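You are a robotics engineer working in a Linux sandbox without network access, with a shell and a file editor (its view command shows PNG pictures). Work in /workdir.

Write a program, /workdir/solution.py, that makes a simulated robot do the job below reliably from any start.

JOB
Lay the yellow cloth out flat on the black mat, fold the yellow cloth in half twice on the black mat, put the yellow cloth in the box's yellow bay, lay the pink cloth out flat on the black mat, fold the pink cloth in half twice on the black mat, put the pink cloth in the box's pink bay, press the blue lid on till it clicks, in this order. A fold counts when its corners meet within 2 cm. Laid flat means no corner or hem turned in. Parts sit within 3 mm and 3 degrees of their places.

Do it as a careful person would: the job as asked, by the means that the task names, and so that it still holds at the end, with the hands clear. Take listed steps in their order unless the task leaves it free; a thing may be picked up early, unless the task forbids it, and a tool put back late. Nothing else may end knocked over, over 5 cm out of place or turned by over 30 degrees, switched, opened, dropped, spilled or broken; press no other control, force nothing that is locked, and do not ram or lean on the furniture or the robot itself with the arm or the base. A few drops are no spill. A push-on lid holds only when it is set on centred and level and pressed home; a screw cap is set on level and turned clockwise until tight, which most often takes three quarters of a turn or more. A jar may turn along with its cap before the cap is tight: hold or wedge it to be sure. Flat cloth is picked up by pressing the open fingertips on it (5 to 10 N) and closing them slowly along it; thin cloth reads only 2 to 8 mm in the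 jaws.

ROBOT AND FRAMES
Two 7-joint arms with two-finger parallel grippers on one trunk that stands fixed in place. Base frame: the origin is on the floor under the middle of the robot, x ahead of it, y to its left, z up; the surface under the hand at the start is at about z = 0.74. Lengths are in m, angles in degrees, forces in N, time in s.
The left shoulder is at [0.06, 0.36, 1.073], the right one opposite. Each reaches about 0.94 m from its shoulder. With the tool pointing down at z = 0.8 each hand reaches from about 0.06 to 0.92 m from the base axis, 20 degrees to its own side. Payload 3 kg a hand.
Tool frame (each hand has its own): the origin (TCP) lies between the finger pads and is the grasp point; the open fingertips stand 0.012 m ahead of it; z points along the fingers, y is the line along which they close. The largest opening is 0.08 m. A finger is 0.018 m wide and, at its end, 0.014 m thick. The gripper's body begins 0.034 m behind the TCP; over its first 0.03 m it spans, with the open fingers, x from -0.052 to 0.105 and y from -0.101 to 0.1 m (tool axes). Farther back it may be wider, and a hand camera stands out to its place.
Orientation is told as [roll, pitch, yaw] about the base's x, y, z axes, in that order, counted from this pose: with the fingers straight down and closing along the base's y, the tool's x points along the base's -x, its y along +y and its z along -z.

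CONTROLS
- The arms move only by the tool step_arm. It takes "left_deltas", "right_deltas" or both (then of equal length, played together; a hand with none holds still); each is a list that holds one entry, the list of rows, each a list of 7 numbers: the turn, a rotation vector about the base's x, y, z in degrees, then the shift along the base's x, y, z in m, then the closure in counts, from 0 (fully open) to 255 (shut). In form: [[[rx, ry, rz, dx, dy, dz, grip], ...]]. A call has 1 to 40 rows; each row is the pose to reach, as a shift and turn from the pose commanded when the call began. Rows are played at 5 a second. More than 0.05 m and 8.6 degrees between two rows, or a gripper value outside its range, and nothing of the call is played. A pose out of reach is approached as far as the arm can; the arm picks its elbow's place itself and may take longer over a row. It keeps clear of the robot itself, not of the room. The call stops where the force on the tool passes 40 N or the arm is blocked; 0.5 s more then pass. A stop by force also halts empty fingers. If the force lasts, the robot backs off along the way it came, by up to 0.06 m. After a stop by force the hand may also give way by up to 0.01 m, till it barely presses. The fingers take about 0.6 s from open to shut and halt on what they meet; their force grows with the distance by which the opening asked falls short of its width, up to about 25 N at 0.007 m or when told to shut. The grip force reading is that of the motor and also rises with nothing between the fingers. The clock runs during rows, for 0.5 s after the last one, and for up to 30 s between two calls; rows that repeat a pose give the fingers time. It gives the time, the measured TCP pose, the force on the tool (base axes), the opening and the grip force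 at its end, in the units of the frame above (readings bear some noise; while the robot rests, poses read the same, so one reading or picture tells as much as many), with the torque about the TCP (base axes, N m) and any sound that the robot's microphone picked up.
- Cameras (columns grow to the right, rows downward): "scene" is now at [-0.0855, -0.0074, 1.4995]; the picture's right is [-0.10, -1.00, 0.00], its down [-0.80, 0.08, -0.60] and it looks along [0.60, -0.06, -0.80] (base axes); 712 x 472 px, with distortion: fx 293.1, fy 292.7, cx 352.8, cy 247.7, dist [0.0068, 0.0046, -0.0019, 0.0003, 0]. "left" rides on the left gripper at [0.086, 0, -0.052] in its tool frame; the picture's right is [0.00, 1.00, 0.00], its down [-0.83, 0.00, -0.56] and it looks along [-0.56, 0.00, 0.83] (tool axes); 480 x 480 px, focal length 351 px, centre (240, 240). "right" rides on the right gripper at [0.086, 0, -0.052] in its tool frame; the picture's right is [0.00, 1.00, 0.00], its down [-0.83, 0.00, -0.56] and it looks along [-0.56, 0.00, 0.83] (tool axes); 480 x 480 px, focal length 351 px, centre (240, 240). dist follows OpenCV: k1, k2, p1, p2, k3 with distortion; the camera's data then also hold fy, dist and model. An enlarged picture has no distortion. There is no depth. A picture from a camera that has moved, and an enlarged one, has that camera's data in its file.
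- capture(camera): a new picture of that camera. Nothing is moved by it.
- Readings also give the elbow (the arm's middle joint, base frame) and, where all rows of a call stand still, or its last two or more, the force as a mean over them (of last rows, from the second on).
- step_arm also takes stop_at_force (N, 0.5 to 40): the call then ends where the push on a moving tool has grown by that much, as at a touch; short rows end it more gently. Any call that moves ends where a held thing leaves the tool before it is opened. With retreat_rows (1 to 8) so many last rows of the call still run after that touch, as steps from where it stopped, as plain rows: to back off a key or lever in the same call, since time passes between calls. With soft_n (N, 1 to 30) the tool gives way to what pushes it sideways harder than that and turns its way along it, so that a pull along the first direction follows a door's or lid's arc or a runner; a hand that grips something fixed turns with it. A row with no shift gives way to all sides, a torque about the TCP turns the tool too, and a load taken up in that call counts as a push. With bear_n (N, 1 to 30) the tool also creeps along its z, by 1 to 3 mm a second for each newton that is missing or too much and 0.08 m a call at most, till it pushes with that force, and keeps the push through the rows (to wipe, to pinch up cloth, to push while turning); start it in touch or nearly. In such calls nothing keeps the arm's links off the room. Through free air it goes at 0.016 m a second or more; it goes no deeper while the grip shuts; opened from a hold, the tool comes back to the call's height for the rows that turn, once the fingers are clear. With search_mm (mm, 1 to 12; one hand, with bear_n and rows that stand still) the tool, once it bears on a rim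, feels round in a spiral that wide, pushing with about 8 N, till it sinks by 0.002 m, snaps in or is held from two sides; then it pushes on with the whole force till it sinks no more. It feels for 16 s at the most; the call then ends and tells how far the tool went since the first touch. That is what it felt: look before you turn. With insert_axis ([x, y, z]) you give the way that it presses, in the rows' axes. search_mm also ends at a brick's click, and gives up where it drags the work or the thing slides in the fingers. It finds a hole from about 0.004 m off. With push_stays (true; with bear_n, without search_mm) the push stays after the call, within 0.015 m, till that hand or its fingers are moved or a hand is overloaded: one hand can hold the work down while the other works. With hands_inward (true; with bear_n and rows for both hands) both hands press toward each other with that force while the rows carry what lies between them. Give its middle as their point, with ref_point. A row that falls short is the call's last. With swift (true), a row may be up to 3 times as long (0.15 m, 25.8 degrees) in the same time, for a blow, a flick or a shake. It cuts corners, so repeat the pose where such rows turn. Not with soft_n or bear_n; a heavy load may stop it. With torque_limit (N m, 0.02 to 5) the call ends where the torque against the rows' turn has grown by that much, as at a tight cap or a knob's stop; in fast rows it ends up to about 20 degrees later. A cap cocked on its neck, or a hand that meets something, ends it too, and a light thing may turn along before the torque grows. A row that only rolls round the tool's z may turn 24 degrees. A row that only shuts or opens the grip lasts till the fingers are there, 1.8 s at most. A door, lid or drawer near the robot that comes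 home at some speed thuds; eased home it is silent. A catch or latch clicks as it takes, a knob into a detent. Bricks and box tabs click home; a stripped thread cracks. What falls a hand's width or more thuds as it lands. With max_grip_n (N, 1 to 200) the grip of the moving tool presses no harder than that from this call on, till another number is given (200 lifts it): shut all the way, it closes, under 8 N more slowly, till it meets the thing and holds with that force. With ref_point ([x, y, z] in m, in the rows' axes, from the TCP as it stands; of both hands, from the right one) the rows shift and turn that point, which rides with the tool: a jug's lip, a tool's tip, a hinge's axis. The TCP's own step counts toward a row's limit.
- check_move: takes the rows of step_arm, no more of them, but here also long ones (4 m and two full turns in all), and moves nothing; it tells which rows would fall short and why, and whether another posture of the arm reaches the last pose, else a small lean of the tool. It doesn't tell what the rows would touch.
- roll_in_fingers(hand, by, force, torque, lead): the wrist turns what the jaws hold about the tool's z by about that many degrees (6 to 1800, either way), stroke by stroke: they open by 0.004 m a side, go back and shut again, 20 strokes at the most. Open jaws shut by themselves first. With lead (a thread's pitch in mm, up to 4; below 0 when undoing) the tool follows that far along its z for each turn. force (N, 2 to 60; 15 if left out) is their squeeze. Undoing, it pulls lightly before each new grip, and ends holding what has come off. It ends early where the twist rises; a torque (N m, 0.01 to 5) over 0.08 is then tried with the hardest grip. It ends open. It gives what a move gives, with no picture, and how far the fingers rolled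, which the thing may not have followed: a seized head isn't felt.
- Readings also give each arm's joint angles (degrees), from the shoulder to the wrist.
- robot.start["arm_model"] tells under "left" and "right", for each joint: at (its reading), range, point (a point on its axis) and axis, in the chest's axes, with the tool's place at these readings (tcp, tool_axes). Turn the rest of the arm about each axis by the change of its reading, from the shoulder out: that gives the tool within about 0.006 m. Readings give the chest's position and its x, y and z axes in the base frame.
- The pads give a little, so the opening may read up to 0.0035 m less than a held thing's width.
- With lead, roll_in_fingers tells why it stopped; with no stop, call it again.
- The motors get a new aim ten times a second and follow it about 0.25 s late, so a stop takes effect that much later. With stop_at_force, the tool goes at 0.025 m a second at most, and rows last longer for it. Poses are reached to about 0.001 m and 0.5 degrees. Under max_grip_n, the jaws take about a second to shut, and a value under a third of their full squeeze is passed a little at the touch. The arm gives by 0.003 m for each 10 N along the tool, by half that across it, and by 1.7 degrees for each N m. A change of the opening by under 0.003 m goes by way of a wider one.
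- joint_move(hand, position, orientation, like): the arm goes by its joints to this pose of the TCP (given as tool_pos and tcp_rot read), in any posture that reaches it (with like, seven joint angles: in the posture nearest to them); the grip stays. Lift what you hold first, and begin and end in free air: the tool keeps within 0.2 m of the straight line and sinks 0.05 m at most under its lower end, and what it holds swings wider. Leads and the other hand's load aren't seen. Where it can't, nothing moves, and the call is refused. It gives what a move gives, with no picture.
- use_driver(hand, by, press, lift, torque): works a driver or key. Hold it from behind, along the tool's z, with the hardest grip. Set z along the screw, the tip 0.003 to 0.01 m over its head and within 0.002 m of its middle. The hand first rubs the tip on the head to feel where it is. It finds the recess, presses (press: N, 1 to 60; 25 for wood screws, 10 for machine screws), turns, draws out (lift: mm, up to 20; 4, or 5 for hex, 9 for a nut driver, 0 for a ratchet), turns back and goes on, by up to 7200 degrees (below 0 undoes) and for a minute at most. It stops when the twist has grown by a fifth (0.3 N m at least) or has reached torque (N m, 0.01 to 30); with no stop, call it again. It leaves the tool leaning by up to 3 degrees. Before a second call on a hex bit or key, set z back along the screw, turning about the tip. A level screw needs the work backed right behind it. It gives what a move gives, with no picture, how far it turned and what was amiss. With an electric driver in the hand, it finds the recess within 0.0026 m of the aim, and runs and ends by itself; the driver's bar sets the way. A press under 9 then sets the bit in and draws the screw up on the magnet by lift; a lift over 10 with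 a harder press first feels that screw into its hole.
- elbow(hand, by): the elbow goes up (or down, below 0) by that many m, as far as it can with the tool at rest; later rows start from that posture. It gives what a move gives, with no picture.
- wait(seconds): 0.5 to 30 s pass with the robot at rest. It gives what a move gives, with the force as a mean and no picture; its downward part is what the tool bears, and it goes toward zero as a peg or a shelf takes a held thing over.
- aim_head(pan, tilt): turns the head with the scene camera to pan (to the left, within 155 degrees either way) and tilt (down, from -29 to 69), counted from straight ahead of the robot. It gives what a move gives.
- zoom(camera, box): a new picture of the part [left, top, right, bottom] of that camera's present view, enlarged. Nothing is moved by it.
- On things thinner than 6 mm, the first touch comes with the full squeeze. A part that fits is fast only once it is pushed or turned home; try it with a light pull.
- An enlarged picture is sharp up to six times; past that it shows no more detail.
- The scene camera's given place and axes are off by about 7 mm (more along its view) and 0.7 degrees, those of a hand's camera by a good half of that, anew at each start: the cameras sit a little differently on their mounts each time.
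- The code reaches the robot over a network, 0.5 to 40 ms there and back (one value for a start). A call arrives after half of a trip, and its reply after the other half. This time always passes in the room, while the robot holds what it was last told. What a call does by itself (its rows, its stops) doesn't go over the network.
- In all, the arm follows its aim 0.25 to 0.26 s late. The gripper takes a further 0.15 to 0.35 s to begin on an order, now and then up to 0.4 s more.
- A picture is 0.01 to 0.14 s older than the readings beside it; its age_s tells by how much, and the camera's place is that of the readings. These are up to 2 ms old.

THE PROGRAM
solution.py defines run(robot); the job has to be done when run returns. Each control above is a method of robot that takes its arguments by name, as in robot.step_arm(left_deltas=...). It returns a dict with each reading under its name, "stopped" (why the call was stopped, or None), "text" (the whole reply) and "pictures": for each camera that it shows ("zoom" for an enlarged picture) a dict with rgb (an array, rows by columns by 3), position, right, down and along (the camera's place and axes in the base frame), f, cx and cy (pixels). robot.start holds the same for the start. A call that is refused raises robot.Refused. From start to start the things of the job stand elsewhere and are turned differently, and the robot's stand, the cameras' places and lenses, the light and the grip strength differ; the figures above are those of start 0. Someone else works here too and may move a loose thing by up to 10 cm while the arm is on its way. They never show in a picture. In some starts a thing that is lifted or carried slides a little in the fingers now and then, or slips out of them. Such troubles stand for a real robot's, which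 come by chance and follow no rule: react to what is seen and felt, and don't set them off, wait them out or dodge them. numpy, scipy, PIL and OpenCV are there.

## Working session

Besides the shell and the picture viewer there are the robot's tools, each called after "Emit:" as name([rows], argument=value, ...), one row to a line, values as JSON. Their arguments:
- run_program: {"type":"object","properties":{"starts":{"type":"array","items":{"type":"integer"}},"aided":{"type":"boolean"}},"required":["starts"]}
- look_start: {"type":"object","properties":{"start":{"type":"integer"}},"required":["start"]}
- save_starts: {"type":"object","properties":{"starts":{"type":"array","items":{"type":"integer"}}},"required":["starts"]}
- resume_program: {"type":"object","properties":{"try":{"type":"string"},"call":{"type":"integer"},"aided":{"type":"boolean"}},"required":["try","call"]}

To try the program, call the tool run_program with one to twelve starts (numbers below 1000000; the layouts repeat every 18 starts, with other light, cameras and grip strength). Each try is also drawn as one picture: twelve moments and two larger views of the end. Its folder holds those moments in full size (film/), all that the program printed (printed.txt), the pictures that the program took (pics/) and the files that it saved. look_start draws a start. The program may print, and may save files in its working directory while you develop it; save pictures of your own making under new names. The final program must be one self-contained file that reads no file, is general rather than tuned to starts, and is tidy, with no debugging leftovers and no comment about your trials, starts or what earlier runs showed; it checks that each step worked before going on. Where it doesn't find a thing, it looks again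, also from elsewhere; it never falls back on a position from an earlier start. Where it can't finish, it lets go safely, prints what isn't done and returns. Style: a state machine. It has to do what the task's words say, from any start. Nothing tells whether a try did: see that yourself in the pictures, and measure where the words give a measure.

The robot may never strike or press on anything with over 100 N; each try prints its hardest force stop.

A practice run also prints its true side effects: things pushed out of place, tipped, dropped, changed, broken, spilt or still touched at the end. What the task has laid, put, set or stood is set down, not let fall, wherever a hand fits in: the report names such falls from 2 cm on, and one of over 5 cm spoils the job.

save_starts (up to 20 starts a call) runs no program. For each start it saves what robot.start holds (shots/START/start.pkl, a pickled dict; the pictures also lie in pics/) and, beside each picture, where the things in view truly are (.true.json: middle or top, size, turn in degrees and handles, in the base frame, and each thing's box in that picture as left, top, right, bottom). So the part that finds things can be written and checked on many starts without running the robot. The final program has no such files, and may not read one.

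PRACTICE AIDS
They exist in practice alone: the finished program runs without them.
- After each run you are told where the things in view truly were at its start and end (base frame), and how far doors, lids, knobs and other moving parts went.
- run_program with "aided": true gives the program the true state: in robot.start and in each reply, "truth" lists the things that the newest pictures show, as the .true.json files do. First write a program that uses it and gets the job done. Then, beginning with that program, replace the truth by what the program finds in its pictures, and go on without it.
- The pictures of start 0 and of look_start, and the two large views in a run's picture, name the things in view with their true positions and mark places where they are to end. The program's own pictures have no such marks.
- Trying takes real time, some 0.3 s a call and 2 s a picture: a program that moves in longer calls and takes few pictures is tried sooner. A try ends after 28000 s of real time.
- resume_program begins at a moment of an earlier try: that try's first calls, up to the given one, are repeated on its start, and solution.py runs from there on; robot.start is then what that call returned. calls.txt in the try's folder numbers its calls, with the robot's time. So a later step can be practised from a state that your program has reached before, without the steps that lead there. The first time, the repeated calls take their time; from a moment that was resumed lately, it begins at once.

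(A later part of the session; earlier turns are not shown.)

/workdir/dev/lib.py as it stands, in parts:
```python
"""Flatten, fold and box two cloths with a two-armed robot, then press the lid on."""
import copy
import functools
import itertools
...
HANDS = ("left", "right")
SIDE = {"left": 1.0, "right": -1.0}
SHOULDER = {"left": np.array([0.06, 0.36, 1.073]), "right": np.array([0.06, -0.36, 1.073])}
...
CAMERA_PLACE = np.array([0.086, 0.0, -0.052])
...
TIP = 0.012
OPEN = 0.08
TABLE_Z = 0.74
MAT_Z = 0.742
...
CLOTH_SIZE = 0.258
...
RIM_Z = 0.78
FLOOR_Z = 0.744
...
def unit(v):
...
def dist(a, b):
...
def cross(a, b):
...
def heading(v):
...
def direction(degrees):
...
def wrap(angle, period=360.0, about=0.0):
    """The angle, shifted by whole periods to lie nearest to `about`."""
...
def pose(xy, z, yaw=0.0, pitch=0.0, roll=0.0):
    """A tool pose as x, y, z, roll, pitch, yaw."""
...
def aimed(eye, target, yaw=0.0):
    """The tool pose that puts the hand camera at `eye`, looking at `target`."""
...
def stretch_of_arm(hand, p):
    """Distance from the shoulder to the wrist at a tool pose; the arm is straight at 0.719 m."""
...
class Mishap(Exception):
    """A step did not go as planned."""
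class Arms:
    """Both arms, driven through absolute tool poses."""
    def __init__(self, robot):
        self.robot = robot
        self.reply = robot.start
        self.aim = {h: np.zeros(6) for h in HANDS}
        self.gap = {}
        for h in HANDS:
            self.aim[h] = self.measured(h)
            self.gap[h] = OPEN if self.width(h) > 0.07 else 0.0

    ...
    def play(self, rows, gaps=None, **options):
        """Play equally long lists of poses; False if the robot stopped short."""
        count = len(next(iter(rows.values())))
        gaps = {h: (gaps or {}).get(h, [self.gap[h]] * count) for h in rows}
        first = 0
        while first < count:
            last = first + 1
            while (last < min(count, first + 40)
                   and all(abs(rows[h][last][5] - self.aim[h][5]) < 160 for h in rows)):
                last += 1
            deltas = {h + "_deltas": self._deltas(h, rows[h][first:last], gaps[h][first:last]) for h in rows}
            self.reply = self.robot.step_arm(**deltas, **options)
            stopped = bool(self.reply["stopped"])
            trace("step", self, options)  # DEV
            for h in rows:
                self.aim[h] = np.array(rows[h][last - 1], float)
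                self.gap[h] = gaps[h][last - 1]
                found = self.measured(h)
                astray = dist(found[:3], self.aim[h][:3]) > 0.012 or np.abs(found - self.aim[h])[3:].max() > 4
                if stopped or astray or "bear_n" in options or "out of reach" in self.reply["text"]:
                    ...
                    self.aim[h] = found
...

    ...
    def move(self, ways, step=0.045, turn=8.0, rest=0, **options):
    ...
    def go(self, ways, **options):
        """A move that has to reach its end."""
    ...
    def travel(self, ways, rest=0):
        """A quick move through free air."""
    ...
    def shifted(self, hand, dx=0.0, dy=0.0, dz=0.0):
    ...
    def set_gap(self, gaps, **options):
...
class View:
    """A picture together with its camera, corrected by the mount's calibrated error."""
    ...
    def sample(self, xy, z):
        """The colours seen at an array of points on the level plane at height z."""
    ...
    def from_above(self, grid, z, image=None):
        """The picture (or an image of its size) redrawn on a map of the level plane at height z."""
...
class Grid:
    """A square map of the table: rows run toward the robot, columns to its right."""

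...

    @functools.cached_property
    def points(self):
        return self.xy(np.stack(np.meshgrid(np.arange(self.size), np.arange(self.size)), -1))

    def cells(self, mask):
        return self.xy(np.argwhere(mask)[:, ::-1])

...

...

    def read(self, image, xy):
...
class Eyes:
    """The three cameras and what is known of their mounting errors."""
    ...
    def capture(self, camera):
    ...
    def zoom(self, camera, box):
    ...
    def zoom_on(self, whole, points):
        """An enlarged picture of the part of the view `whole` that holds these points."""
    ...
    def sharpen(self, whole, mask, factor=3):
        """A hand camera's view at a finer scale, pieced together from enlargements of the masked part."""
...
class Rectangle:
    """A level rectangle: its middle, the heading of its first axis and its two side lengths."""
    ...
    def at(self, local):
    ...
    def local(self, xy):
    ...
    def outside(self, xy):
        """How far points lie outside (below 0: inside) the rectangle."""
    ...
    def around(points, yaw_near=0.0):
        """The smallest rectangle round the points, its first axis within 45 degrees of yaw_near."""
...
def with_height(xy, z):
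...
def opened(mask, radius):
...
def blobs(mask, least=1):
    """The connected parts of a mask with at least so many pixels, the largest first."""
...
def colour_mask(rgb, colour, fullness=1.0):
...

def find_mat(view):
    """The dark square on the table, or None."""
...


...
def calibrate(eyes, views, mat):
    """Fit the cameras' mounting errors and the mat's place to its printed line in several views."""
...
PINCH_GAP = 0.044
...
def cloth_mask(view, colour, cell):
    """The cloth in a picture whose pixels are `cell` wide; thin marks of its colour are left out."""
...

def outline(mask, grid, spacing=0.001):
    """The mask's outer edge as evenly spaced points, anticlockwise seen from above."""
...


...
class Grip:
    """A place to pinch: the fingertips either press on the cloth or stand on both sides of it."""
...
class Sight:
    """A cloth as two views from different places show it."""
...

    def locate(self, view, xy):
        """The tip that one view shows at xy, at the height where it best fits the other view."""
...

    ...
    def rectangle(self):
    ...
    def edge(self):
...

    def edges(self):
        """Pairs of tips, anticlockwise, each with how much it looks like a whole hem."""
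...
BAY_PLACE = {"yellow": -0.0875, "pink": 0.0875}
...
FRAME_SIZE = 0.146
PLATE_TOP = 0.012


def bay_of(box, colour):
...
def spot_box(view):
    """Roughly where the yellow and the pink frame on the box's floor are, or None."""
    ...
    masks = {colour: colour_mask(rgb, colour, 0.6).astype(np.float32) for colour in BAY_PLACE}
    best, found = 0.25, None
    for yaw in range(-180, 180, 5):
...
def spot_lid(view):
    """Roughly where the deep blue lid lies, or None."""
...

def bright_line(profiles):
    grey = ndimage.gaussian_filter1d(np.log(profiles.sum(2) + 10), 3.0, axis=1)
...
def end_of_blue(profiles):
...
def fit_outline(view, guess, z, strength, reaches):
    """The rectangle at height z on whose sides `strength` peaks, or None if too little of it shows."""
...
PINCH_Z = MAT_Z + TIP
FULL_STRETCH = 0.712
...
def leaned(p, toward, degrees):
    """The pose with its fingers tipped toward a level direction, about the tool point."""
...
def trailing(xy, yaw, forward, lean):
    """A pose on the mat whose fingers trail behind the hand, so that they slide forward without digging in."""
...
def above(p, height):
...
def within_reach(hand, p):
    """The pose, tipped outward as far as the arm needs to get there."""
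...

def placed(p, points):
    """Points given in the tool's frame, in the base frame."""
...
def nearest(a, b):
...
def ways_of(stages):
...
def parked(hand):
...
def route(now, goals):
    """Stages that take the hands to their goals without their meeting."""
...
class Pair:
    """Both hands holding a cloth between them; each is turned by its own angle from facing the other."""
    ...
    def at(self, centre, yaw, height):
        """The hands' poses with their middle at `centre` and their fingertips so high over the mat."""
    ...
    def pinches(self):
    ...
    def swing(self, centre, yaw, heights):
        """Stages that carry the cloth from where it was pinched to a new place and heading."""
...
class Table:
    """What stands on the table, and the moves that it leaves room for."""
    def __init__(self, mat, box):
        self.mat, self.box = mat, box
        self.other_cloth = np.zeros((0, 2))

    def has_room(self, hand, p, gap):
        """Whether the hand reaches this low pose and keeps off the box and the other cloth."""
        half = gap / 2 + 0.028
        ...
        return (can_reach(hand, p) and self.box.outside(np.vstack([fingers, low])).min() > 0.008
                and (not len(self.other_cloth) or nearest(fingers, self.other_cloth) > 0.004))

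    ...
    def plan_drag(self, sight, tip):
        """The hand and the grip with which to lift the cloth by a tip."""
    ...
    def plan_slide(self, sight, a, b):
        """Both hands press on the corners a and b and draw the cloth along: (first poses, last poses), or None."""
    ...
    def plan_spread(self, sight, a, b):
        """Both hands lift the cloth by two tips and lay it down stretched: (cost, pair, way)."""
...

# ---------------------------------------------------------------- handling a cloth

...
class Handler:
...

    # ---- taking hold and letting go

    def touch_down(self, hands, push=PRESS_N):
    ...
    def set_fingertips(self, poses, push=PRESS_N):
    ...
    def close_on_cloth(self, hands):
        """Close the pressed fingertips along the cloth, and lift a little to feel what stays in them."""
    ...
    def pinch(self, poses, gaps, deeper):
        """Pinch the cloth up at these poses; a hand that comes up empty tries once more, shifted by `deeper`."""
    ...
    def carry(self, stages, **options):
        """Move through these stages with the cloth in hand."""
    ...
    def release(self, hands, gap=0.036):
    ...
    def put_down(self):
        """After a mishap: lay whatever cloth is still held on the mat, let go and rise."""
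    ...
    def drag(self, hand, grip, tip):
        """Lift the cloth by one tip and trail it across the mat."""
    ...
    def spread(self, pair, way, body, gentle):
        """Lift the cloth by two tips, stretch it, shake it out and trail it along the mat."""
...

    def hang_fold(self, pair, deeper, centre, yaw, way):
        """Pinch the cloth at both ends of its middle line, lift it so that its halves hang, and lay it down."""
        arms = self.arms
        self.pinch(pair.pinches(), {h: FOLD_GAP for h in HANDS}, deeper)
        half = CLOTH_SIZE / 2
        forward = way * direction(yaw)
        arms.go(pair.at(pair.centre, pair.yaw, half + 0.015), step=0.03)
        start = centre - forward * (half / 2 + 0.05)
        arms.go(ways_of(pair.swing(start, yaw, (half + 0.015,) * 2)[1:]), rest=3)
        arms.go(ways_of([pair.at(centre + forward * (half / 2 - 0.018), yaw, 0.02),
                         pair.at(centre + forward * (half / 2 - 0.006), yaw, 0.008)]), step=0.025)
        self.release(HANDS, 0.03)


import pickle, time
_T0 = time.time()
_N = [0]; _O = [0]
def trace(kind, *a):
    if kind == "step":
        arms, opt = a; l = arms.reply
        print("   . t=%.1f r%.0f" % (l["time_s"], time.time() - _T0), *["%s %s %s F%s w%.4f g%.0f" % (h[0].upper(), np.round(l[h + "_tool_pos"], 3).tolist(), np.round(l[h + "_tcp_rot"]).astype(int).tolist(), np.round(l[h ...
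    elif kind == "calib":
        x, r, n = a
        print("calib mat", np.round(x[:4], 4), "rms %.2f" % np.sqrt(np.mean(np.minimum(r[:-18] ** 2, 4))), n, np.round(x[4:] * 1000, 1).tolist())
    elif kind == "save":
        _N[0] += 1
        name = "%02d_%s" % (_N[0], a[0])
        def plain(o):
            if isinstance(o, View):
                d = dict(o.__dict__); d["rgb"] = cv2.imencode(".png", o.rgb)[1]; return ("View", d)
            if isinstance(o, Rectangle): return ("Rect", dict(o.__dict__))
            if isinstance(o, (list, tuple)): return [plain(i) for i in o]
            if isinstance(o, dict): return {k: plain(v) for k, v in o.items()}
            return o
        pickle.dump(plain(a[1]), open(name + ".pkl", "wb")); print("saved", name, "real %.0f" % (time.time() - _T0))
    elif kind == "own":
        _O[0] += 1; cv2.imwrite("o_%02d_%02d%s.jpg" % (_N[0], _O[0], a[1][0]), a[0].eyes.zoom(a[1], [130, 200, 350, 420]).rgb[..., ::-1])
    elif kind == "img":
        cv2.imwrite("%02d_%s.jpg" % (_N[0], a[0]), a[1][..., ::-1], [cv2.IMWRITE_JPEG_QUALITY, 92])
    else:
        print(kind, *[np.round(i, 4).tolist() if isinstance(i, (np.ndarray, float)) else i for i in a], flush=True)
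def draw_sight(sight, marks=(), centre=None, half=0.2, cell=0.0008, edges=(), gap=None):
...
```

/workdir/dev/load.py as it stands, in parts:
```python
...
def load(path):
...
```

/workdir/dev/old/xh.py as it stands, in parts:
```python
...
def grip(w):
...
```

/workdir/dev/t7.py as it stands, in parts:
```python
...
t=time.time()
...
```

View /workdir/dev/m.png

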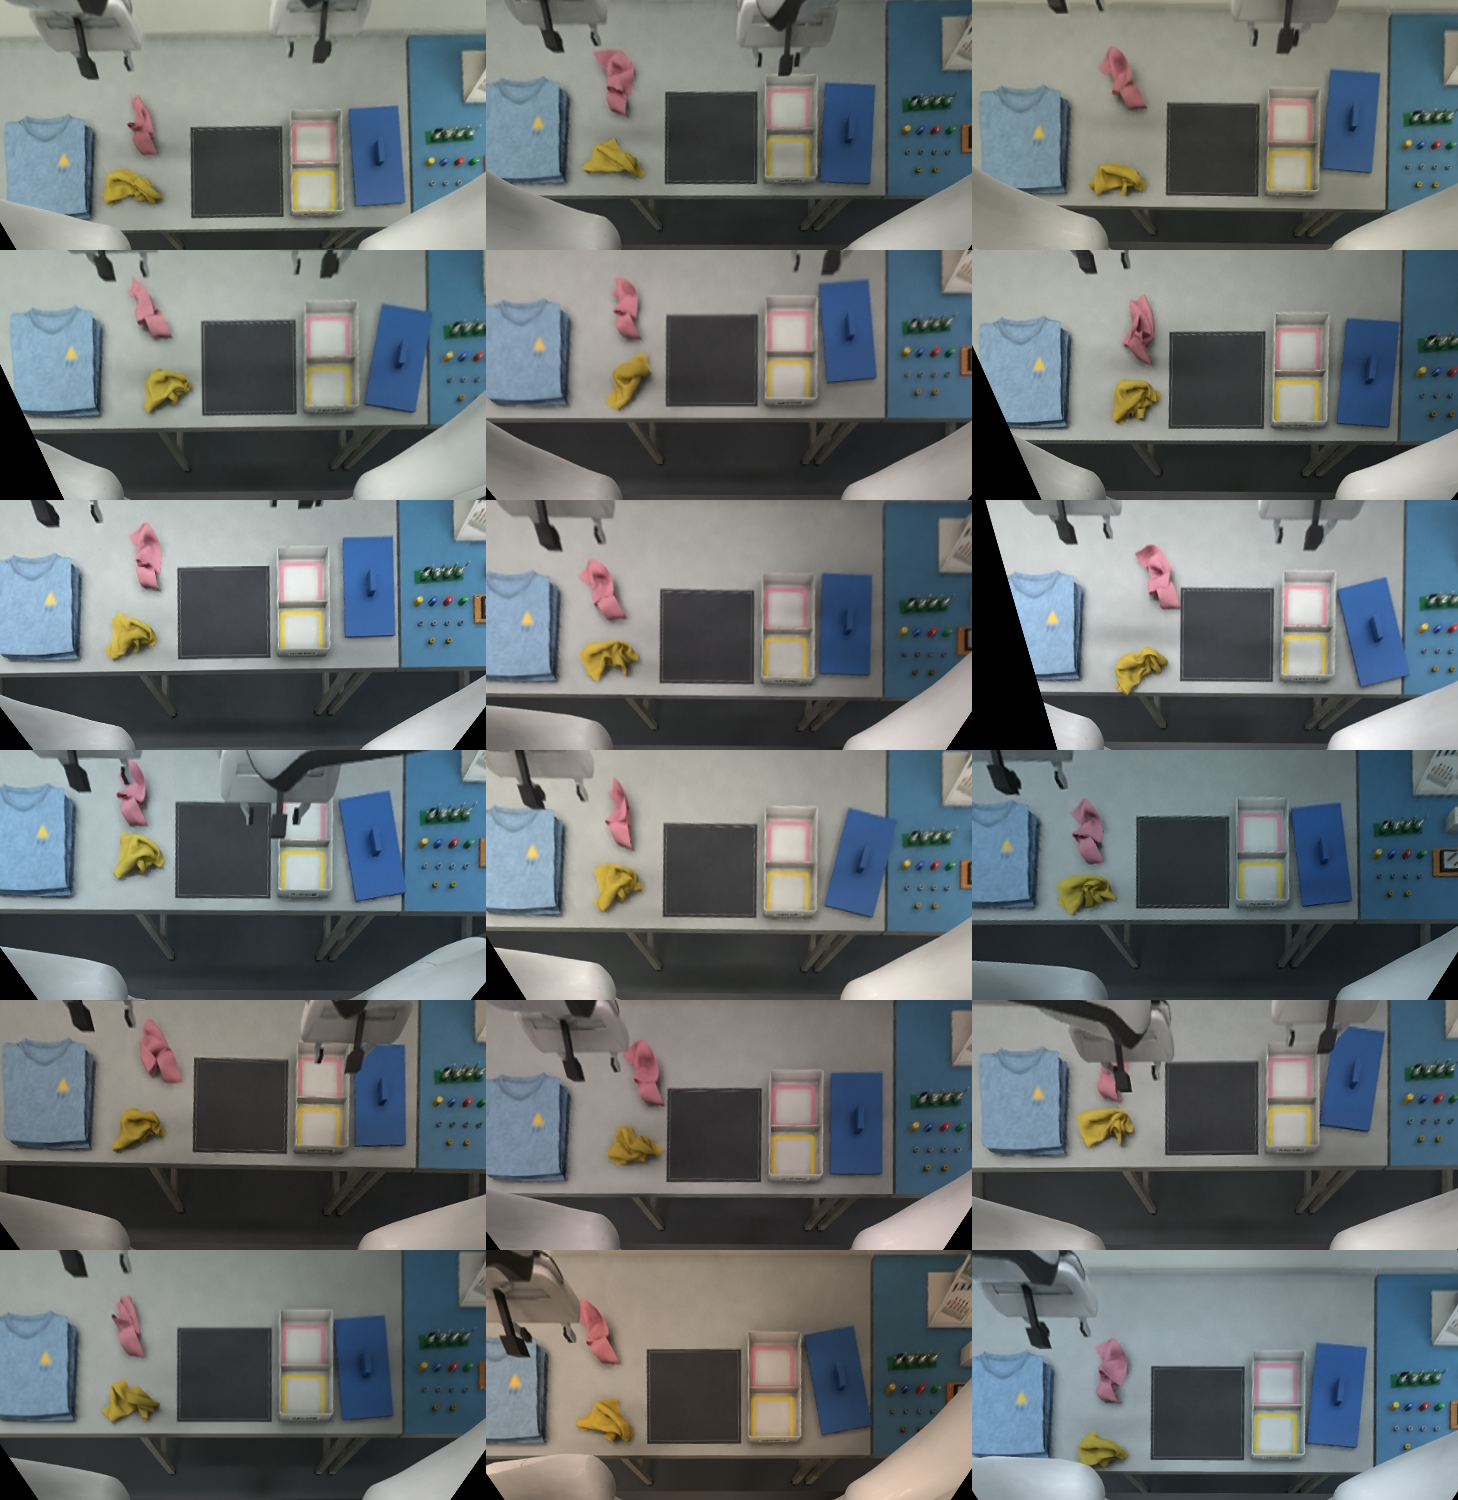

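```bash
cd /workdir/dev; mkdir -p old/v1; cp p*.py x*.py e2*.py old/v1/; mv x1.py x2.py x3.py e2*.py t7.py t8.py m0.png m1.png m2.png old/ 
python3 - <<'E'
import re
def sub(f, a, b, n=1):
    s=open(f).read(); assert a in s, (f,a); open(f,'w').write(s.replace(a,b,n))
sub('p1_core.py','import copy\n','import collections\nimport copy\n')
sub('p1_core.py','''        self.gap = {}
''','''        self.gap = {}
        self.heard = ""
''')
sub('p1_core.py','''            stopped = bool(self.reply["stopped"])
''','''            stopped = bool(self.reply["stopped"])
            self.heard += str(self.reply.get("heard") or "")
''')
sub('p2_cloth.py','''def outline(mask''','''def spot_cloth(view, colour):
    """Roughly where a cloth lies, or None."""
    grid = Grid((0.55, 0.05), 0.6, 0.003)
    found = blobs(opened(colour_mask(view.from_above(grid, TABLE_Z + 0.012), colour), 4), 400)
    return grid.cells(found[0]).mean(0) if found else None


def outline(mask''')
sub('p2_cloth.py','''    def locate(self, view, xy):''','''    def clutter(self):
        """Points on the other coloured things that lie near the cloth."""
        grid = Grid(self.centre, 0.26, 0.004)
        foreign = True
        for view, mask in zip(self.views, self.masks):
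            rgb = view.from_above(grid, MAT_Z + 0.005)
            coloured = np.ptp(rgb, axis=2) > np.maximum(0.28 * rgb.max(2), 30)
            foreign = foreign & coloured & (view.from_above(grid, MAT_Z + 0.005, mask) == 0)
        return grid.cells(opened(foreign, 3))

    def locate(self, view, xy):''')
sub('p2_cloth.py','''    def edges(self):''','''    def corners_by(self, yaw):
        """The tips at the outline's corners, anticlockwise from the far left of one who faces `yaw`."""
        return [min(self.tips, key=lambda tip: dist(tip.xy, c)) for c in Rectangle.around(self.edge, yaw).corners()]

    def side_middles(self, yaw):
        """The middles of the outline's left and right side, for one who faces `yaw`."""
        corners = [tip.xy for tip in self.corners_by(yaw)]
        middles = []
        for a, b in (corners[:2], corners[2:]):
            offsets, along = self.edge - (a + b) / 2, unit(b - a)
            middles.append(self.edge[np.argmin(5 * np.abs(offsets @ along) + np.abs(cross(along, offsets)))])
        return middles

    def edges(self):''')
sub('p2_cloth.py','''    @functools.cached_property
    def corners(self):
        """The tips nearest to the corners of the enclosing rectangle, anticlockwise from the far left."""
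        return [min(self.tips, key=lambda tip: dist(tip.xy, c)) for c in self.rectangle.corners()]

''','')
sub('p3_box.py','PLATE_TOP = 0.012\n','PLATE_Z = 0.749\nHOME_PLATE_Z = 0.783\n')
sub('p3_box.py','best, found = 0.25, None','best, found = 0.4, None')
sub('p4_plan.py','self.other_cloth = np.zeros((0, 2))','self.clutter = np.zeros((0, 2))')
sub('p4_plan.py','keeps off the box and the other cloth','keeps off the box and other things')
sub('p4_plan.py','(not len(self.other_cloth) or nearest(fingers, self.other_cloth) > 0.004)','(not len(self.clutter) or nearest(fingers, self.clutter) > 0.004)')
sub('p4_plan.py','''def placed(p, points):''','''def vantage(hand, eye, target, yaw=0.0):
    """The pose that aims the hand's camera at a target from `eye`, or from as near to there as the arm gets."""
    back = np.append(unit(SHOULDER[hand][:2] - eye[:2]), 0.0)
    for distance in np.arange(0, 0.3, 0.01):
        p = aimed(eye + back * distance, target, yaw)
        if stretch_of_arm(hand, p) < FULL_STRETCH - 0.015:
            break
    return p


def placed(p, points):''')
s=open('p5_hands.py').read()
a=s.index('# ---------------------------------------------------------------- handling a cloth'); b=s.index('    # ---- taking hold and letting go')
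s=s[:a]+'''# ---------------------------------------------------------------- getting about and looking

class Explorer:
    """Moves through free air and finds the things of the job."""

    def __init__(self, robot):
        self.robot = robot
        self.arms, self.eyes = Arms(robot), Eyes(robot)
        self.table = None

    def go_to(self, goals, rest=0):
        """Move through free air; a hand without a goal stands aside."""
        arms = self.arms
        low = {h: arms.shifted(h, dz=max(0.835 - arms.aim[h][2], 0.0)) for h in HANDS}
        goals = {h: goals[h] if h in goals else parked(h) for h in HANDS}
        if max(dist(goals[h][:3], arms.aim[h][:3]) + dist(goals[h][3:], arms.aim[h][3:]) / 300 for h in HANDS) > 0.006:
            rise = [low] if min(arms.aim[h][2] for h in HANDS) < 0.82 else []
            arms.travel(ways_of(rise + route(low, goals)), rest)

    def pictures_from(self, stance):
        """The hand cameras' views from these poses, with the fingers open."""
        self.arms.gap = {h: OPEN for h in HANDS}
        self.go_to(stance, rest=2)
        return [self.eyes.capture(hand) for hand in stance]

    def look_down(self, place, z, yaw=0.0):
        """The right hand's view of a place from high above it."""
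        eye = np.array([*place, z + 0.36])
        return self.pictures_from({"right": vantage("right", eye, [*place, z], wrap(yaw, 180))})[0]

    def views_around(self):
        """Views of the table from ever new places."""
        self.go_to({}, rest=2)
        yield self.eyes.capture("scene")
        for x, y in itertools.product((0.5, 0.75), (0.35, 0.0, -0.35)):
            hand = "left" if y >= 0 else "right"
            eye = np.array([x - 0.05, y + SIDE[hand] * 0.08, 1.2])
            yield self.pictures_from({hand: vantage(hand, eye, [x, y, TABLE_Z])})[0]
        self.go_to({})
        for pan in (30, -30, 0):
            self.robot.aim_head(pan=pan, tilt=52)
            yield self.eyes.capture("scene")

    def search(self, name, spot, inspect, hint=None):
        """What `inspect` makes of the hinted place, or else of a place that `spot` finds in a wider view."""
        guesses = itertools.chain([hint], map(spot, self.views_around()))
        for guess in guesses:
            found = None if guess is None else inspect(guess)
            if found is not None:
                return found
        raise Mishap(f"the {name} is not in sight")

    def find_mat(self):
        """The mat, measured from five places that also calibrate the cameras."""
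        def inspect(mat):
            (x, y), target = mat.centre, [*mat.centre, MAT_Z]
            self.go_to({})
            views = [self.eyes.zoom_on(self.eyes.capture("scene"), with_height(mat.corners(0.04), MAT_Z))]
            views += self.pictures_from({h: aimed([min(x - 0.02, 0.58), y + SIDE[h] * 0.26, MAT_Z + 0.36], target,
                                                  -SIDE[h] * 90) for h in HANDS})
            views += self.pictures_from(side_by_side(mat.centre))
            return calibrate(self.eyes, views, mat)

        return self.search("black mat", spot_mat, inspect)

    def find_box(self, hint=None):
        def inspect(guess):
            view = self.look_down(guess.centre, RIM_Z, guess.yaw)
            guess = spot_box(view)
            if guess is None:
                return None
            fine = self.eyes.zoom_on(view, with_height(guess.corners(0.02), RIM_Z))
            trace("save", "box", dict(whole=view, fine=fine))  # DEV
            return fit_outline(fine, guess, RIM_Z, bright_line, (0.014, 0.004))

        return self.search("box", spot_box, inspect, hint)

    def find_lid(self, z, hint=None):
        """The lid, whose plate lies at about this height."""
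        def inspect(guess):
            view = self.look_down(guess.centre, z, guess.yaw)
            guess = spot_lid(view)
            trace("save", "lid", dict(whole=view))  # DEV
            return None if guess is None else fit_outline(view, guess, z, end_of_blue, (0.02, 0.004))

        return self.search("lid", spot_lid, inspect, hint)

    def find_cloth(self, colour, hint=None):
        sight = self.search(f"{colour} cloth", lambda view: spot_cloth(view, colour),
                            lambda place: self.look_at(colour, place), hint)
        self.table.clutter = sight.clutter()
        return sight

    def look_at(self, colour, place):
        """The cloth near a place, seen from two sides; None if it is not wholly in view."""
        aside = place[1] - self.table.mat.centre[1]
        if abs(aside) < 0.15:
            stances = [side_by_side(place)]
        else:
            hand = "left" if aside > 0 else "right"
            stances = [{hand: vantage(hand, np.array([place[0], place[1] + dy, MAT_Z + 0.34]), [*place, MAT_Z])}
                       for dy in (-0.1, 0.1)]
        views = []
        for stance in stances:
            for whole in self.pictures_from(stance):
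                mask = cloth_mask(whole, colour, (whole.eye[2] - MAT_Z) / whole.focal[0])
                if mask is None or mask.sum() < 2000 or mask.sum() > mask[2:-2, 2:-2].sum():
                    return None
                views.append(self.eyes.sharpen(whole, mask))
        trace("save", "sight", dict(views=views, colour=colour, mat=self.table.mat, box=self.table.box))  # DEV
        return Sight(views, colour)


def side_by_side(place):
    """Poses from which both hands look at a place between them."""
    return {h: aimed([min(place[0], 0.52), place[1] + SIDE[h] * 0.14, MAT_Z + 0.38], [*place, MAT_Z]) for h in HANDS}


# ---------------------------------------------------------------- handling a cloth

CLOTH_GRIP_N = 9
PRESS_N = 5
FOLD_GAP = 0.034
LANDING_LEAN = 16
FIRST_FOLD_YAW = 50
SECOND_FOLD_YAW = -45
STOW_PATH = ((-0.17, 0.046), (-0.09, 0.046), (-0.04, 0.044), (0.01, 0.035), (0.04, 0.022), (0.066, 0.01))


class ClothHandler(Explorer):
    """Pinches, spreads, folds and stows a cloth."""

    def set_jaws(self, gaps):
        self.arms.set_gap(gaps, max_grip_n=CLOTH_GRIP_N if self.holding() else 200)

    def holding(self):
        return [h for h in HANDS if self.arms.gap[h] == 0 and self.arms.width(h) > 0.001]

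'''+s[b:]
a=s.index('    def hang_fold(')
s=s[:a]+'''    def hang_fold(self, pair, deeper, centre, yaw, way):
        """Pinch the cloth at both ends of its middle line, lift it so that its halves hang, and lay it down."""
        self.pinch(pair.pinches(), {h: FOLD_GAP for h in HANDS}, deeper)
        half = CLOTH_SIZE / 2
        forward = way * direction(yaw)
        self.carry([pair.at(pair.centre, pair.yaw, half + 0.015)], step=0.03)
        start = centre - forward * (half / 2 + 0.05)
        self.carry(pair.swing(start, yaw, (half + 0.015,) * 2)[1:], rest=3)
        self.carry([pair.at(centre + forward * (half / 2 - 0.018), yaw, 0.02),
                    pair.at(centre + forward * (half / 2 - 0.006), yaw, 0.008)], step=0.025)
        self.release(HANDS, 0.03)

    def fold_square(self, sight):
        """Halve the flat cloth; the strip comes to lie aslant, with its open side to the left."""
        left, right = sight.side_middles(0)
        across = unit(left - right)
        pair = Pair({"left": Grip(left - across * 0.012), "right": Grip(right + across * 0.012)})
        self.hang_fold(pair, {"left": -across * 0.004, "right": across * 0.004},
                       self.table.mat.centre, FIRST_FOLD_YAW, -1)

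    def bare_lower_hem(self, sight, depth=0.012):
        """Push the middle of the strip's upper hem back, so that a pinch there takes the lower layer too."""
        hem, spine = sight.side_middles(FIRST_FOLD_YAW - 90)
        inward = unit(spine - hem)
        yaw = wrap(heading(-inward) - 90) - 90
        first, last = ({"left": trailing(hem + inward * (0.004 + d), yaw, inward, 10)} for d in (0.0, depth))
        self.slide(first, last, gap=FOLD_GAP)

    def fold_strip(self, sight):
        """Halve the strip; the packet comes to lie with its closed corner toward the box."""
        hem, spine = sight.side_middles(FIRST_FOLD_YAW - 90)
        inward = unit(spine - hem)
        pair = Pair({"left": Grip(hem + inward * 0.006), "right": Grip(spine - inward * 0.012)}, lean=15)
        self.hang_fold(pair, {"left": inward * 0.002, "right": -inward * 0.003},
                       self.table.mat.centre + [0, 0.01], SECOND_FOLD_YAW, 1)

    # ---- stowing

    def scoop(self, point, out, yaw, reach=0.028, clear=0.005):
        """Hold the packet down with one finger while the other sweeps in under its corner."""
        arms, gap, push = self.arms, reach + clear, 6
        p = leaned(pose(point - out * (reach - clear) / 2, PINCH_Z + 0.004, yaw), -out, 3)
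        self.set_jaws({"right": gap})
        self.go_to({"right": above(p, 0.07)})
        self.set_fingertips({"right": p}, push)
        start = arms.aim["right"]
        for _ in range(3):
            gaps = [g for g in np.linspace(gap, 0, 7)[1:] if g < arms.width("right") - 0.002] or [0.0]
            rows = [start + [*(-out * (gap - g) / 2), 0, 0, 0, 0] for g in gaps]
            if arms.play({"right": rows}, {"right": gaps}, bear_n=push, max_grip_n=2 * CLOTH_GRIP_N):
                break
        arms.play({"right": [arms.aim["right"]] * 2})
        trace("scooped", arms.width("right"))  # DEV
        if "right" not in self.holding():
            raise Mishap("the packet's corner was missed")

    def stow(self, sight, colour):
        """Draw the packet by its closed corner over the box's wall and along the bay's diagonal."""
        arms, box = self.arms, self.table.box
        packet = Rectangle.around(sight.edge, SECOND_FOLD_YAW)
        out = unit(packet.corners()[3] - packet.centre)
        yaw = wrap(heading(out) + 90, 180)
        self.scoop(sight.edge[np.argmax(sight.edge @ out)], out, yaw)
        course = unit(np.sign([BAY_PLACE[colour], -box.local(packet.centre)[1]]) @ box.axes)
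        yaw += wrap(heading(course) - heading(out))
        bay = bay_of(box, colour).centre
        self.carry([{"right": pose(bay + course * along, FLOOR_Z + TIP + height, yaw)}
                    for along, height in STOW_PATH], step=0.02)
        arms.set_gap({"right": 0.02})
        arms.move({"right": [arms.shifted("right", *(course * ahead), up)
                             for ahead, up in ((0.004, 0.012), (0.008, 0.04), (0.008, 0.08))]})

    def fetch(self, sight):
        """Pinch the cloth up wherever there is room for the fingers, and bring it to the mat."""
        arms, box = self.arms, self.table.box
        inside = -np.min([bay_of(box, colour).outside(sight.cells) for colour in BAY_PLACE], 0)
        room = np.maximum(box.outside(sight.cells), inside)
        depth = sight.grid.read(ndimage.distance_transform_edt(sight.cover), sight.cells) * sight.grid.cell
        place = sight.cells[np.argmax(np.minimum(room, 0.045) * 3 + np.minimum(depth, 0.04))]
        hand = "left" if place[1] > self.table.mat.centre[1] else "right"
        p = within_reach(hand, pose(place, PINCH_Z, wrap(box.yaw, 180)))
        self.set_jaws({hand: PINCH_GAP})
        self.go_to({hand: above(p, 0.1)})
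        arms.move({hand: above(p, -0.004)}, step=0.02, stop_at_force=3)
        self.touch_down([hand])
        self.close_on_cloth([hand])
        self.put_down()


# ---------------------------------------------------------------- handling the lid

HANDLE_GAP = 0.06
HANDLE_WIDTH = (0.015, 0.026)
CARRY_Z = 0.82
LID_PRESS_N = 30


class LidHandler(Explorer):
    """Takes the lid by its handle and presses it on the box."""

    def holds_lid(self):
        return self.arms.gap["right"] == 0 and HANDLE_WIDTH[0] < self.arms.width("right") < HANDLE_WIDTH[1]

    def take_lid(self, lid):
        arms = self.arms
        grasp = pose(lid.centre, PLATE_Z + TIP, wrap(lid.yaw, 180))
        arms.set_gap({"right": HANDLE_GAP}, max_grip_n=200)
        self.go_to({"right": above(grasp, 0.12)}, rest=2)
        if not lies_at(self.eyes.capture("right"), lid):
            raise Mishap("the lid has been moved")
        arms.go({"right": above(grasp, 0.07 if self.table.box.outside(lid.centre) < 0.08 else 0.035)})
        arms.move({"right": above(grasp, -0.008)}, step=0.01, stop_at_force=3)
        arms.move({"right": arms.shifted("right", dz=0.003)})
        arms.play({"right": [arms.aim["right"]] * 3}, {"right": [0.0] * 3})
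        if not self.holds_lid():
            raise Mishap("the lid's handle was missed")

    def carry_lid(self, place, yaw):
        """Carry the lid just over the height of the box's rim and lower it till it touches."""
        arms = self.arms
        lifted = arms.shifted("right", dz=max(CARRY_Z - arms.aim["right"][2], 0.01))
        over = pose(place, CARRY_Z, wrap(yaw, 180))
        arms.go({"right": [lifted, over]}, step=0.03, rest=3)
        if not self.holds_lid():
            raise Mishap("the lid slipped from the hand")
        arms.move({"right": pose(place, PLATE_Z + TIP - 0.004, over[5])}, step=0.005, stop_at_force=6)

    def press_lid_on(self):
        """Set the lid on the box and feel it home; whether it clicked."""
        arms, box = self.arms, self.table.box
        arms.heard = ""
        self.carry_lid(box.centre, box.yaw)
        if arms.aim["right"][2] > RIM_Z + TIP:
            arms.play({"right": [arms.aim["right"]] * 6}, bear_n=LID_PRESS_N, search_mm=3)
        trace("heard", arms.heard, arms.aim["right"])  # DEV
        return "snap" in arms.heard or "click" in arms.heard

    def leave_lid(self):
        arms = self.arms
        arms.set_gap({"right": HANDLE_GAP})
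        arms.move({"right": arms.shifted("right", dz=0.06)})

    def lay_lid_aside(self):
        self.carry_lid(self.table.mat.centre, self.table.box.yaw)
        self.leave_lid()


class Worker(ClothHandler, LidHandler):
    """All the robot's skills."""
'''
open('p5_hands.py','w').write(s)
sub('p1_core.py','def find_mat(view):','def spot_mat(view):')
sub('p3_box.py','''def bright_line(''','''def lies_at(view, lid):
    """Whether a close view shows the lid's blue end where its long sides and its far end should be."""
    lid = Rectangle(lid.centre, wrap(lid.yaw, 180), lid.size)
    half = lid.size / 2
    sides = [[(x, sense * (half[1] + d)) for d in np.linspace(-0.012, 0.012, 25)]
             for sense in (1, -1) for x in (0.1, 0.12, 0.14)]
    end = [[(half[0] + d, y) for d in np.linspace(-0.012, 0.012, 25)] for y in (-0.05, 0.0, 0.05)]
    steps = end_of_blue(view.sample(lid.at(sides + end), PLATE_Z).astype(float))
    trace("lies_at", steps.max(1)); trace("save", "hover", dict(whole=view, lid=lid))  # DEV
    return True


def bright_line(''')
E
cat > p6_judge.py <<'E'


# ---------------------------------------------------------------- judging a cloth and choosing the next move

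def side_lengths(corners):
    return np.linalg.norm(corners - np.roll(corners, 1, 0), axis=1)


def lies_on(mat, sight):
    return mat.outside(sight.edge).max() < -0.002


def is_flat(sight):
    """Whether the cloth shows as a whole square with four real corners."""
    if sight.area < 0.055:
        return False
    tips = sight.corners_by(0)
    corners = np.array([tip.xy for tip in tips])
    sides = side_lengths(corners)
    stray = np.min([np.abs(cross(unit(corners[k] - corners[k - 1]), sight.edge - corners[k])) for k in range(4)], 0)
    skew = abs(dist(corners[0], corners[2]) - dist(corners[1], corners[3]))
    trace("   flat? stray, sides, skew", stray.max(), sides, skew, np.array([t.belief for t in tips]).round(2))  # DEV
    return (stray.max() < 0.007 and np.ptp(sides) < 0.01 and sides.min() > 0.24 and skew < 0.015
            and min(tip.belief for tip in tips) > 0.3)


def is_strip(sight):
    """Whether the outline is that of a cloth folded once, corner on corner."""
    width, length = sorted(sight.rectangle.size)
    return 0.118 < width < 0.137 and 0.245 < length < 0.27 and sight.area > 0.9 * width * length


def is_packet(sight):
    """Whether the outline is that of a cloth folded twice, corner on corner."""
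    size = sight.rectangle.size
    return 0.115 < size.min() and size.max() < 0.14 and sight.area > 0.85 * size.prod()


def choose_slide(table, sight):
    """The slide that promises to smooth the cloth most, or None."""
    options = []
    for belief, a, b in sight.edges():
        plan = belief > 0.4 and dist(a.xy, b.xy) > 0.22 and table.plan_slide(sight, a, b)
        if plan:
            first, last = (np.mean([poses[h][:2] for h in HANDS], 0) for poses in plan)
            shortfall = CLOTH_SIZE - sight.area / dist(a.xy, b.xy)
            options.append((belief + 8 * dist(first, last) + 10 * shortfall - abs(plan[0]["left"][5] + 90) / 200, plan))
    return max(options, key=lambda option: option[0])[1] if options else None


def choose_spread(table, sight, tried):
    """The two tips most likely to be the ends of one hem, as (pair, way), or None."""
    options = [(belief, a, b) for belief, a, b in sight.edges() if dist(a.xy, b.xy) > 0.125]
    options += [(np.interp(dist(a.xy, b.xy), [0.24, 0.32], [0.15, 0.3]), a, b)
                for a, b in itertools.combinations(sight.tips, 2) if dist(a.xy, b.xy) > 0.24]
    options = [(value * (0.35 if was_tried(a, tried) and was_tried(b, tried) else 1.0), a, b) for value, a, b in options]
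    best, chosen = 0.0, None
    for value, a, b in sorted(options, key=lambda option: -option[0])[:6]:
        plan = value >= max(best, 0.15) and table.plan_spread(sight, a, b)
        if plan and value * (1.1 - 0.07 * plan[0]) > best:
            best, chosen = value * (1.1 - 0.07 * plan[0]), plan[1:]
    return chosen


def choose_drag(table, sight, tried):
    """The tip most likely to be a corner, as (hand, grip, tip), or None."""
    def promise(tip):
        return tip.belief + 2 * dist(tip.xy, sight.centre) - 0.7 * was_tried(tip, tried)

    for tip in sorted(sight.tips, key=promise, reverse=True):
        plan = table.plan_drag(sight, tip)
        if plan:
            return (*plan, tip)
    return None


def was_tried(tip, places):
    return any(dist(tip.xy, place) < 0.055 for place in places)
E
cat > p8_run.py <<'E'


# ---------------------------------------------------------------- the job

class Job:
    """The state machine: each state does one step, checks it and names the next state."""

    MOST_PASSES = {"survey": 3, "begin_cloth": 3, "flatten": 60, "fold_once": 8, "fold_again": 8, "stow": 6,
                   "close_box": 7, "finish": 3}

    def __init__(self, robot):
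        self.robot = robot
        self.worker = Worker(robot)
        self.cloths = ["yellow", "pink"]
        self.closed = False
        self.passes = collections.Counter()
        self.sight = None
        self.place = None
        self.lid = None
        self.tried = []
        self.slides = []

    def run(self, state="survey"):
        while state:
            self.passes[state] += 1
            if self.passes[state] > self.MOST_PASSES[state]:
                break
            try:
                trace("STATE", state, self.passes[state], "t", round(self.worker.arms.reply["time_s"]))  # DEV
                state = getattr(self, state)()
            except (Mishap, self.robot.Refused) as trouble:
                print(f"{state}: {trouble}")
                self.let_go()
                state = "flatten" if state in ("fold_once", "fold_again", "stow") else state
        self.report()

    def let_go(self):
        """Set down whatever is held and raise the hands."""
        worker, self.sight = self.worker, None
        try:
            if not self.cloths and worker.holds_lid():
                worker.lay_lid_aside()
            worker.put_down()
        except (Mishap, self.robot.Refused) as trouble:
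            print(f"letting go: {trouble}")

    def report(self):
        undone = [f"folding the {colour} cloth and putting it in its bay" for colour in self.cloths]
        undone += [] if self.closed else ["pressing the lid on"]
        print("Not done: " + "; ".join(undone) if undone else "Done: both cloths are folded and boxed, the lid is on.")

    def look(self, place=None):
        """Look at the cloth in work, first where it is expected."""
        self.sight = self.worker.find_cloth(self.cloths[0], self.worker.table.mat.centre if place is None else place)
        self.place = None
        trace("look", self.sight)  # DEV
        return self.sight

    # ---- the states

    def survey(self):
        worker = self.worker
        worker.table = Table(worker.find_mat(), None)
        worker.table.box = worker.find_box()
        trace("state", worker)  # DEV
        return "begin_cloth"

    def begin_cloth(self):
        self.tried, self.slides = [], []
        self.sight = self.worker.find_cloth(self.cloths[0])
        return "flatten"

    def flatten(self):
        """One move toward a flat cloth on the mat."""
        worker, table = self.worker, self.worker.table
        sight, self.sight = self.sight or self.look(self.place), None
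        if is_flat(sight) and lies_on(table.mat, sight):
            self.sight, self.tried, self.slides = sight, [], []
            trace("img", "flat", draw_sight(sight))  # DEV
            return "fold_once"
        self.place = sight.centre
        gaining = not self.slides or (len(self.slides) < 3 and sight.area > min(self.slides[-1] + 0.001, 0.061))
        slide = sight.area > 0.047 and gaining and choose_slide(table, sight)
        self.slides = self.slides + [sight.area] if slide else []
        if slide:
            trace("img", "slide", draw_sight(sight, [Grip(p[:2], p[5]) for poses in slide for p in poses.values()], gap=0.0))  # DEV
            self.tried = []
            worker.slide(*slide)
        elif table.box.outside(sight.cells).min() < -0.01:
            trace("img", "fetch", draw_sight(sight))  # DEV
            worker.fetch(sight)
        elif spread := choose_spread(table, sight, self.tried):
            trace("img", "spread", draw_sight(sight, list(spread[0].grips.values()), edges=list(sight.edges())))  # DEV
            self.tried = [grip.xy for grip in spread[0].grips.values()]
            worker.spread(*spread, sight.centre, gentle=sight.area > 0.048)
            self.tried = [worker.arms.aim[h][:2] for h in HANDS]
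        elif drag := choose_drag(table, sight, self.tried):
            trace("img", "drag", draw_sight(sight, [drag[1]], edges=list(sight.edges())))  # DEV
            self.tried = [drag[1].xy]
            worker.drag(*drag)
            self.tried = [worker.arms.aim[drag[0]][:2]]
        else:
            trace("img", "fetch", draw_sight(sight))  # DEV
            worker.fetch(sight)
        self.place = None
        return "flatten"

    def fold_once(self):
        self.worker.fold_square(self.sight)
        sight = self.look()
        trace("shape", "strip", sight)  # DEV
        return "fold_again" if is_strip(sight) and lies_on(self.worker.table.mat, sight) else "flatten"

    def fold_again(self):
        self.worker.bare_lower_hem(self.sight)
        self.worker.fold_strip(self.look())
        trace("shape", "notch", self.sight)  # DEV
        sight = self.look()
        trace("shape", "packet", sight)  # DEV
        return "stow" if is_packet(sight) and lies_on(self.worker.table.mat, sight) else "flatten"

    def stow(self):
        worker, colour = self.worker, self.cloths[0]
        trace("corner", worker, self.sight, Rectangle.around(self.sight.edge, SECOND_FOLD_YAW).corners()[1])  # DEV
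        worker.table.box = worker.find_box(worker.table.box)
        worker.stow(self.sight, colour)
        worker.table.box = worker.find_box(worker.table.box)
        bay = bay_of(worker.table.box, colour)
        sight = self.look(bay.centre)
        trace("shape", "bay", sight)  # DEV
        trace("corner", worker, sight, bay.at(-np.sign([BAY_PLACE[colour], -1]) * 0.062))  # DEV
        if bay.outside(sight.edge).max() > 0.004:
            return "flatten"
        self.cloths.pop(0)
        self.passes.clear()
        return "begin_cloth" if self.cloths else "close_box"

    def close_box(self):
        worker = self.worker
        worker.table.box = worker.find_box(worker.table.box)
        self.lid = worker.find_lid(PLATE_Z - 0.003, self.lid)
        worker.take_lid(self.lid)
        if not worker.press_lid_on():
            raise Mishap("the lid did not click")
        worker.leave_lid()
        return "finish"

    def finish(self):
        worker, box = self.worker, self.worker.table.box
        lid = worker.find_lid(HOME_PLATE_Z - 0.003, box)
        trace("lid off", lid.centre - box.centre, wrap(lid.yaw - box.yaw, 180))  # DEV
        worker.go_to({})
        self.closed = True
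        return None


def run(robot):
    Job(robot).run()
E
cat > p0_dev.py <<'E'


import pickle, time
_T0 = time.time()
_N = [0]; _O = [0]
def _write(name, im):
    cv2.imwrite(name + ".jpg", im[..., ::-1], [cv2.IMWRITE_JPEG_QUALITY, 92])
def trace(kind, *a):
    if kind == "step":
        arms, opt = a; l = arms.reply
        print("   . t=%.1f r%.0f" % (l["time_s"], time.time() - _T0), *["%s %s %s F%s w%.4f g%.0f" % (h[0].upper(), np.round(l[h + "_tool_pos"], 3).tolist(), np.round(l[h + "_tcp_rot"]).astype(int).tolist(), np.round(l[h + "_contact_force"]).astype(int).tolist(), l[h + "_grip_width"], l[h + "_grip_force"]) for h in ("left", "right")], opt or "", ("STOP:" + l["stopped"][:150]) if l["stopped"] else "", *[s[:200] for s in l["text"].split("\n") if s and not s.startswith(("time_s", "left_", "right_", "chest", "head", "left joints", "right joints", "stopped in", "force stops", "stops so"))], flush=True)
    elif kind == "calib":
        x, r, n = a
        print("calib mat", np.round(x[:4], 4), "rms %.2f" % np.sqrt(np.mean(np.minimum(r[:-18] ** 2, 4))), n, np.round(x[4:] * 1000, 1).tolist())
    elif kind == "state":
        w = a[0]; t = w.table
        print("RESTORE", repr(dict(error={k: v.round(5).tolist() for k, v in w.eyes.error.items()}, mat=[*t.mat.centre.round(4).tolist(), round(t.mat.yaw, 2)], box=[*t.box.centre.round(4).tolist(), round(t.box.yaw, 2)])))
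    elif kind == "look":
        s = a[0]; r = s.rectangle
        print("   area %.4f %s yaw %.0f fill %.3f at %s" % (s.area, r.size.round(4), r.yaw, s.area / r.size.prod(), r.centre.round(3)))
    elif kind == "shape":
        name, s = a
        if name in ("strip", "notch"):
            r = Rectangle.around(s.edge, -40)
            u, v = np.meshgrid(np.arange(-0.15, 0.15, 0.0003), np.arange(0.085, -0.085, -0.0003))
            _write("%02d_%s" % (_N[0], name), s.views[0].sample(r.at(np.stack([u, v], -1)), MAT_Z + 0.003))
        else:
            _write("%02d_%s" % (_N[0], name), s.views[0 if name == "packet" else 1].from_above(Grid(s.centre, 0.1, 0.0003), MAT_Z + 0.006))
    elif kind == "corner":
        w, s, c = a; out = unit(c - s.centre)
        h = "left" if s.centre[1] > w.table.mat.centre[1] - 0.1 else "right"
        v = w.pictures_from({h: vantage(h, np.array([*(c + out * 0.10), 0.97]), [*c, 0.748])})[0]
        z = w.eyes.zoom_on(v, with_height(Rectangle(c, 0, (0.09, 0.09)).corners(), 0.748))
        g = Grid(c - out * 0.012, 0.04, 0.00016); im = z.from_above(g, 0.748).copy()
        cv2.line(im, (10, 485), (10 + 125, 485), (0, 255, 0), 3)
        _write("%02d_corner" % _N[0], im)
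    elif kind == "save":
        _N[0] += 1
        name = "%02d_%s" % (_N[0], a[0])
        def plain(o):
            if isinstance(o, View):
                d = dict(o.__dict__); d["rgb"] = cv2.imencode(".png", o.rgb)[1]; return ("View", d)
            if isinstance(o, Rectangle): return ("Rect", dict(o.__dict__))
            if isinstance(o, (list, tuple)): return [plain(i) for i in o]
            if isinstance(o, dict): return {k: plain(v) for k, v in o.items()}
            return o
        pickle.dump(plain(a[1]), open(name + ".pkl", "wb")); print("saved", name, "real %.0f" % (time.time() - _T0))
    elif kind == "own":
        _O[0] += 1; cv2.imwrite("o_%02d_%02d%s.jpg" % (_N[0], _O[0], a[1][0]), a[0].eyes.zoom(a[1], [130, 200, 350, 420]).rgb[..., ::-1])
    elif kind == "img":
        print("  ", a[0], _N[0]); _write("%02d_%s" % (_N[0], a[0]), a[1])
    else:
        print(kind, *[np.round(i, 4).tolist() if isinstance(i, (np.ndarray, float)) else i for i in a], flush=True)
E
./mk.sh; python3 -m pyflakes ../solution.py 2>/dev/null | head; python3 - <<'E'
import sys; sys.path.insert(0,'/workdir/dev')
import pickle, numpy as np, json, glob
from lib import *
for k in range(18):
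    st=pickle.load(open(f'/workdir/shots/{k}/start.pkl','rb'))
    v=View('scene',st['pictures']['scene'],np.zeros(6))
    print(k,[None if (p:=spot_cloth(v,c)) is None else p.round(3).tolist() for c in('yellow','pink')])
for x,y in ((.655,-.155),(.655,-.255),(.743,-.412),(.455,-.25)):
    p=vantage('right',np.array([x,y,1.14]),[x,y,.78]); print(p.round(2), placed(p,CAMERA_PLACE).round(3))
E
```

```text
0 [[0.354, 0.396], [0.559, 0.347]]
1 [[0.449, 0.405], [0.733, 0.388]]
2 [[0.384, 0.342], [0.733, 0.322]]
3 [[0.527, 0.271], [0.788, 0.325]]
4 [[0.551, 0.35], [0.801, 0.355]]
5 [[0.486, 0.284], [0.729, 0.258]]
6 [[0.534, 0.395], [0.812, 0.331]]
7 [[0.461, 0.425], [0.694, 0.438]]
8 [[0.422, 0.269], [0.741, 0.194]]
9 [[0.643, 0.364], [0.836, 0.376]]
10 [[0.54, 0.394], [0.771, 0.376]]
11 [[0.512, 0.456], [0.72, 0.437]]
12 [[0.56, 0.367], [0.816, 0.293]]
13 [[0.494, 0.337], [0.757, 0.291]]
14 [[0.571, 0.386], [0.707, 0.372]]
15 [[0.478, 0.399], [0.735, 0.395]]
16 [[0.412, 0.422], [0.717, 0.457]]
17 [[0.307, 0.401], [0.589, 0.359]]
[ 0.68 -0.16  1.05  1.87 29.52  0.  ] [ 0.627 -0.165  1.14 ]
[ 0.68 -0.26  1.05  0.67 30.88  0.  ] [ 0.635 -0.258  1.14 ]
[ 0.72 -0.41  1.06 -1.14 21.52  0.  ] [ 0.663 -0.406  1.14 ]
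[ 0.5  -0.25  1.05  0.   34.01  0.  ] [ 0.455 -0.25   1.14 ]
```

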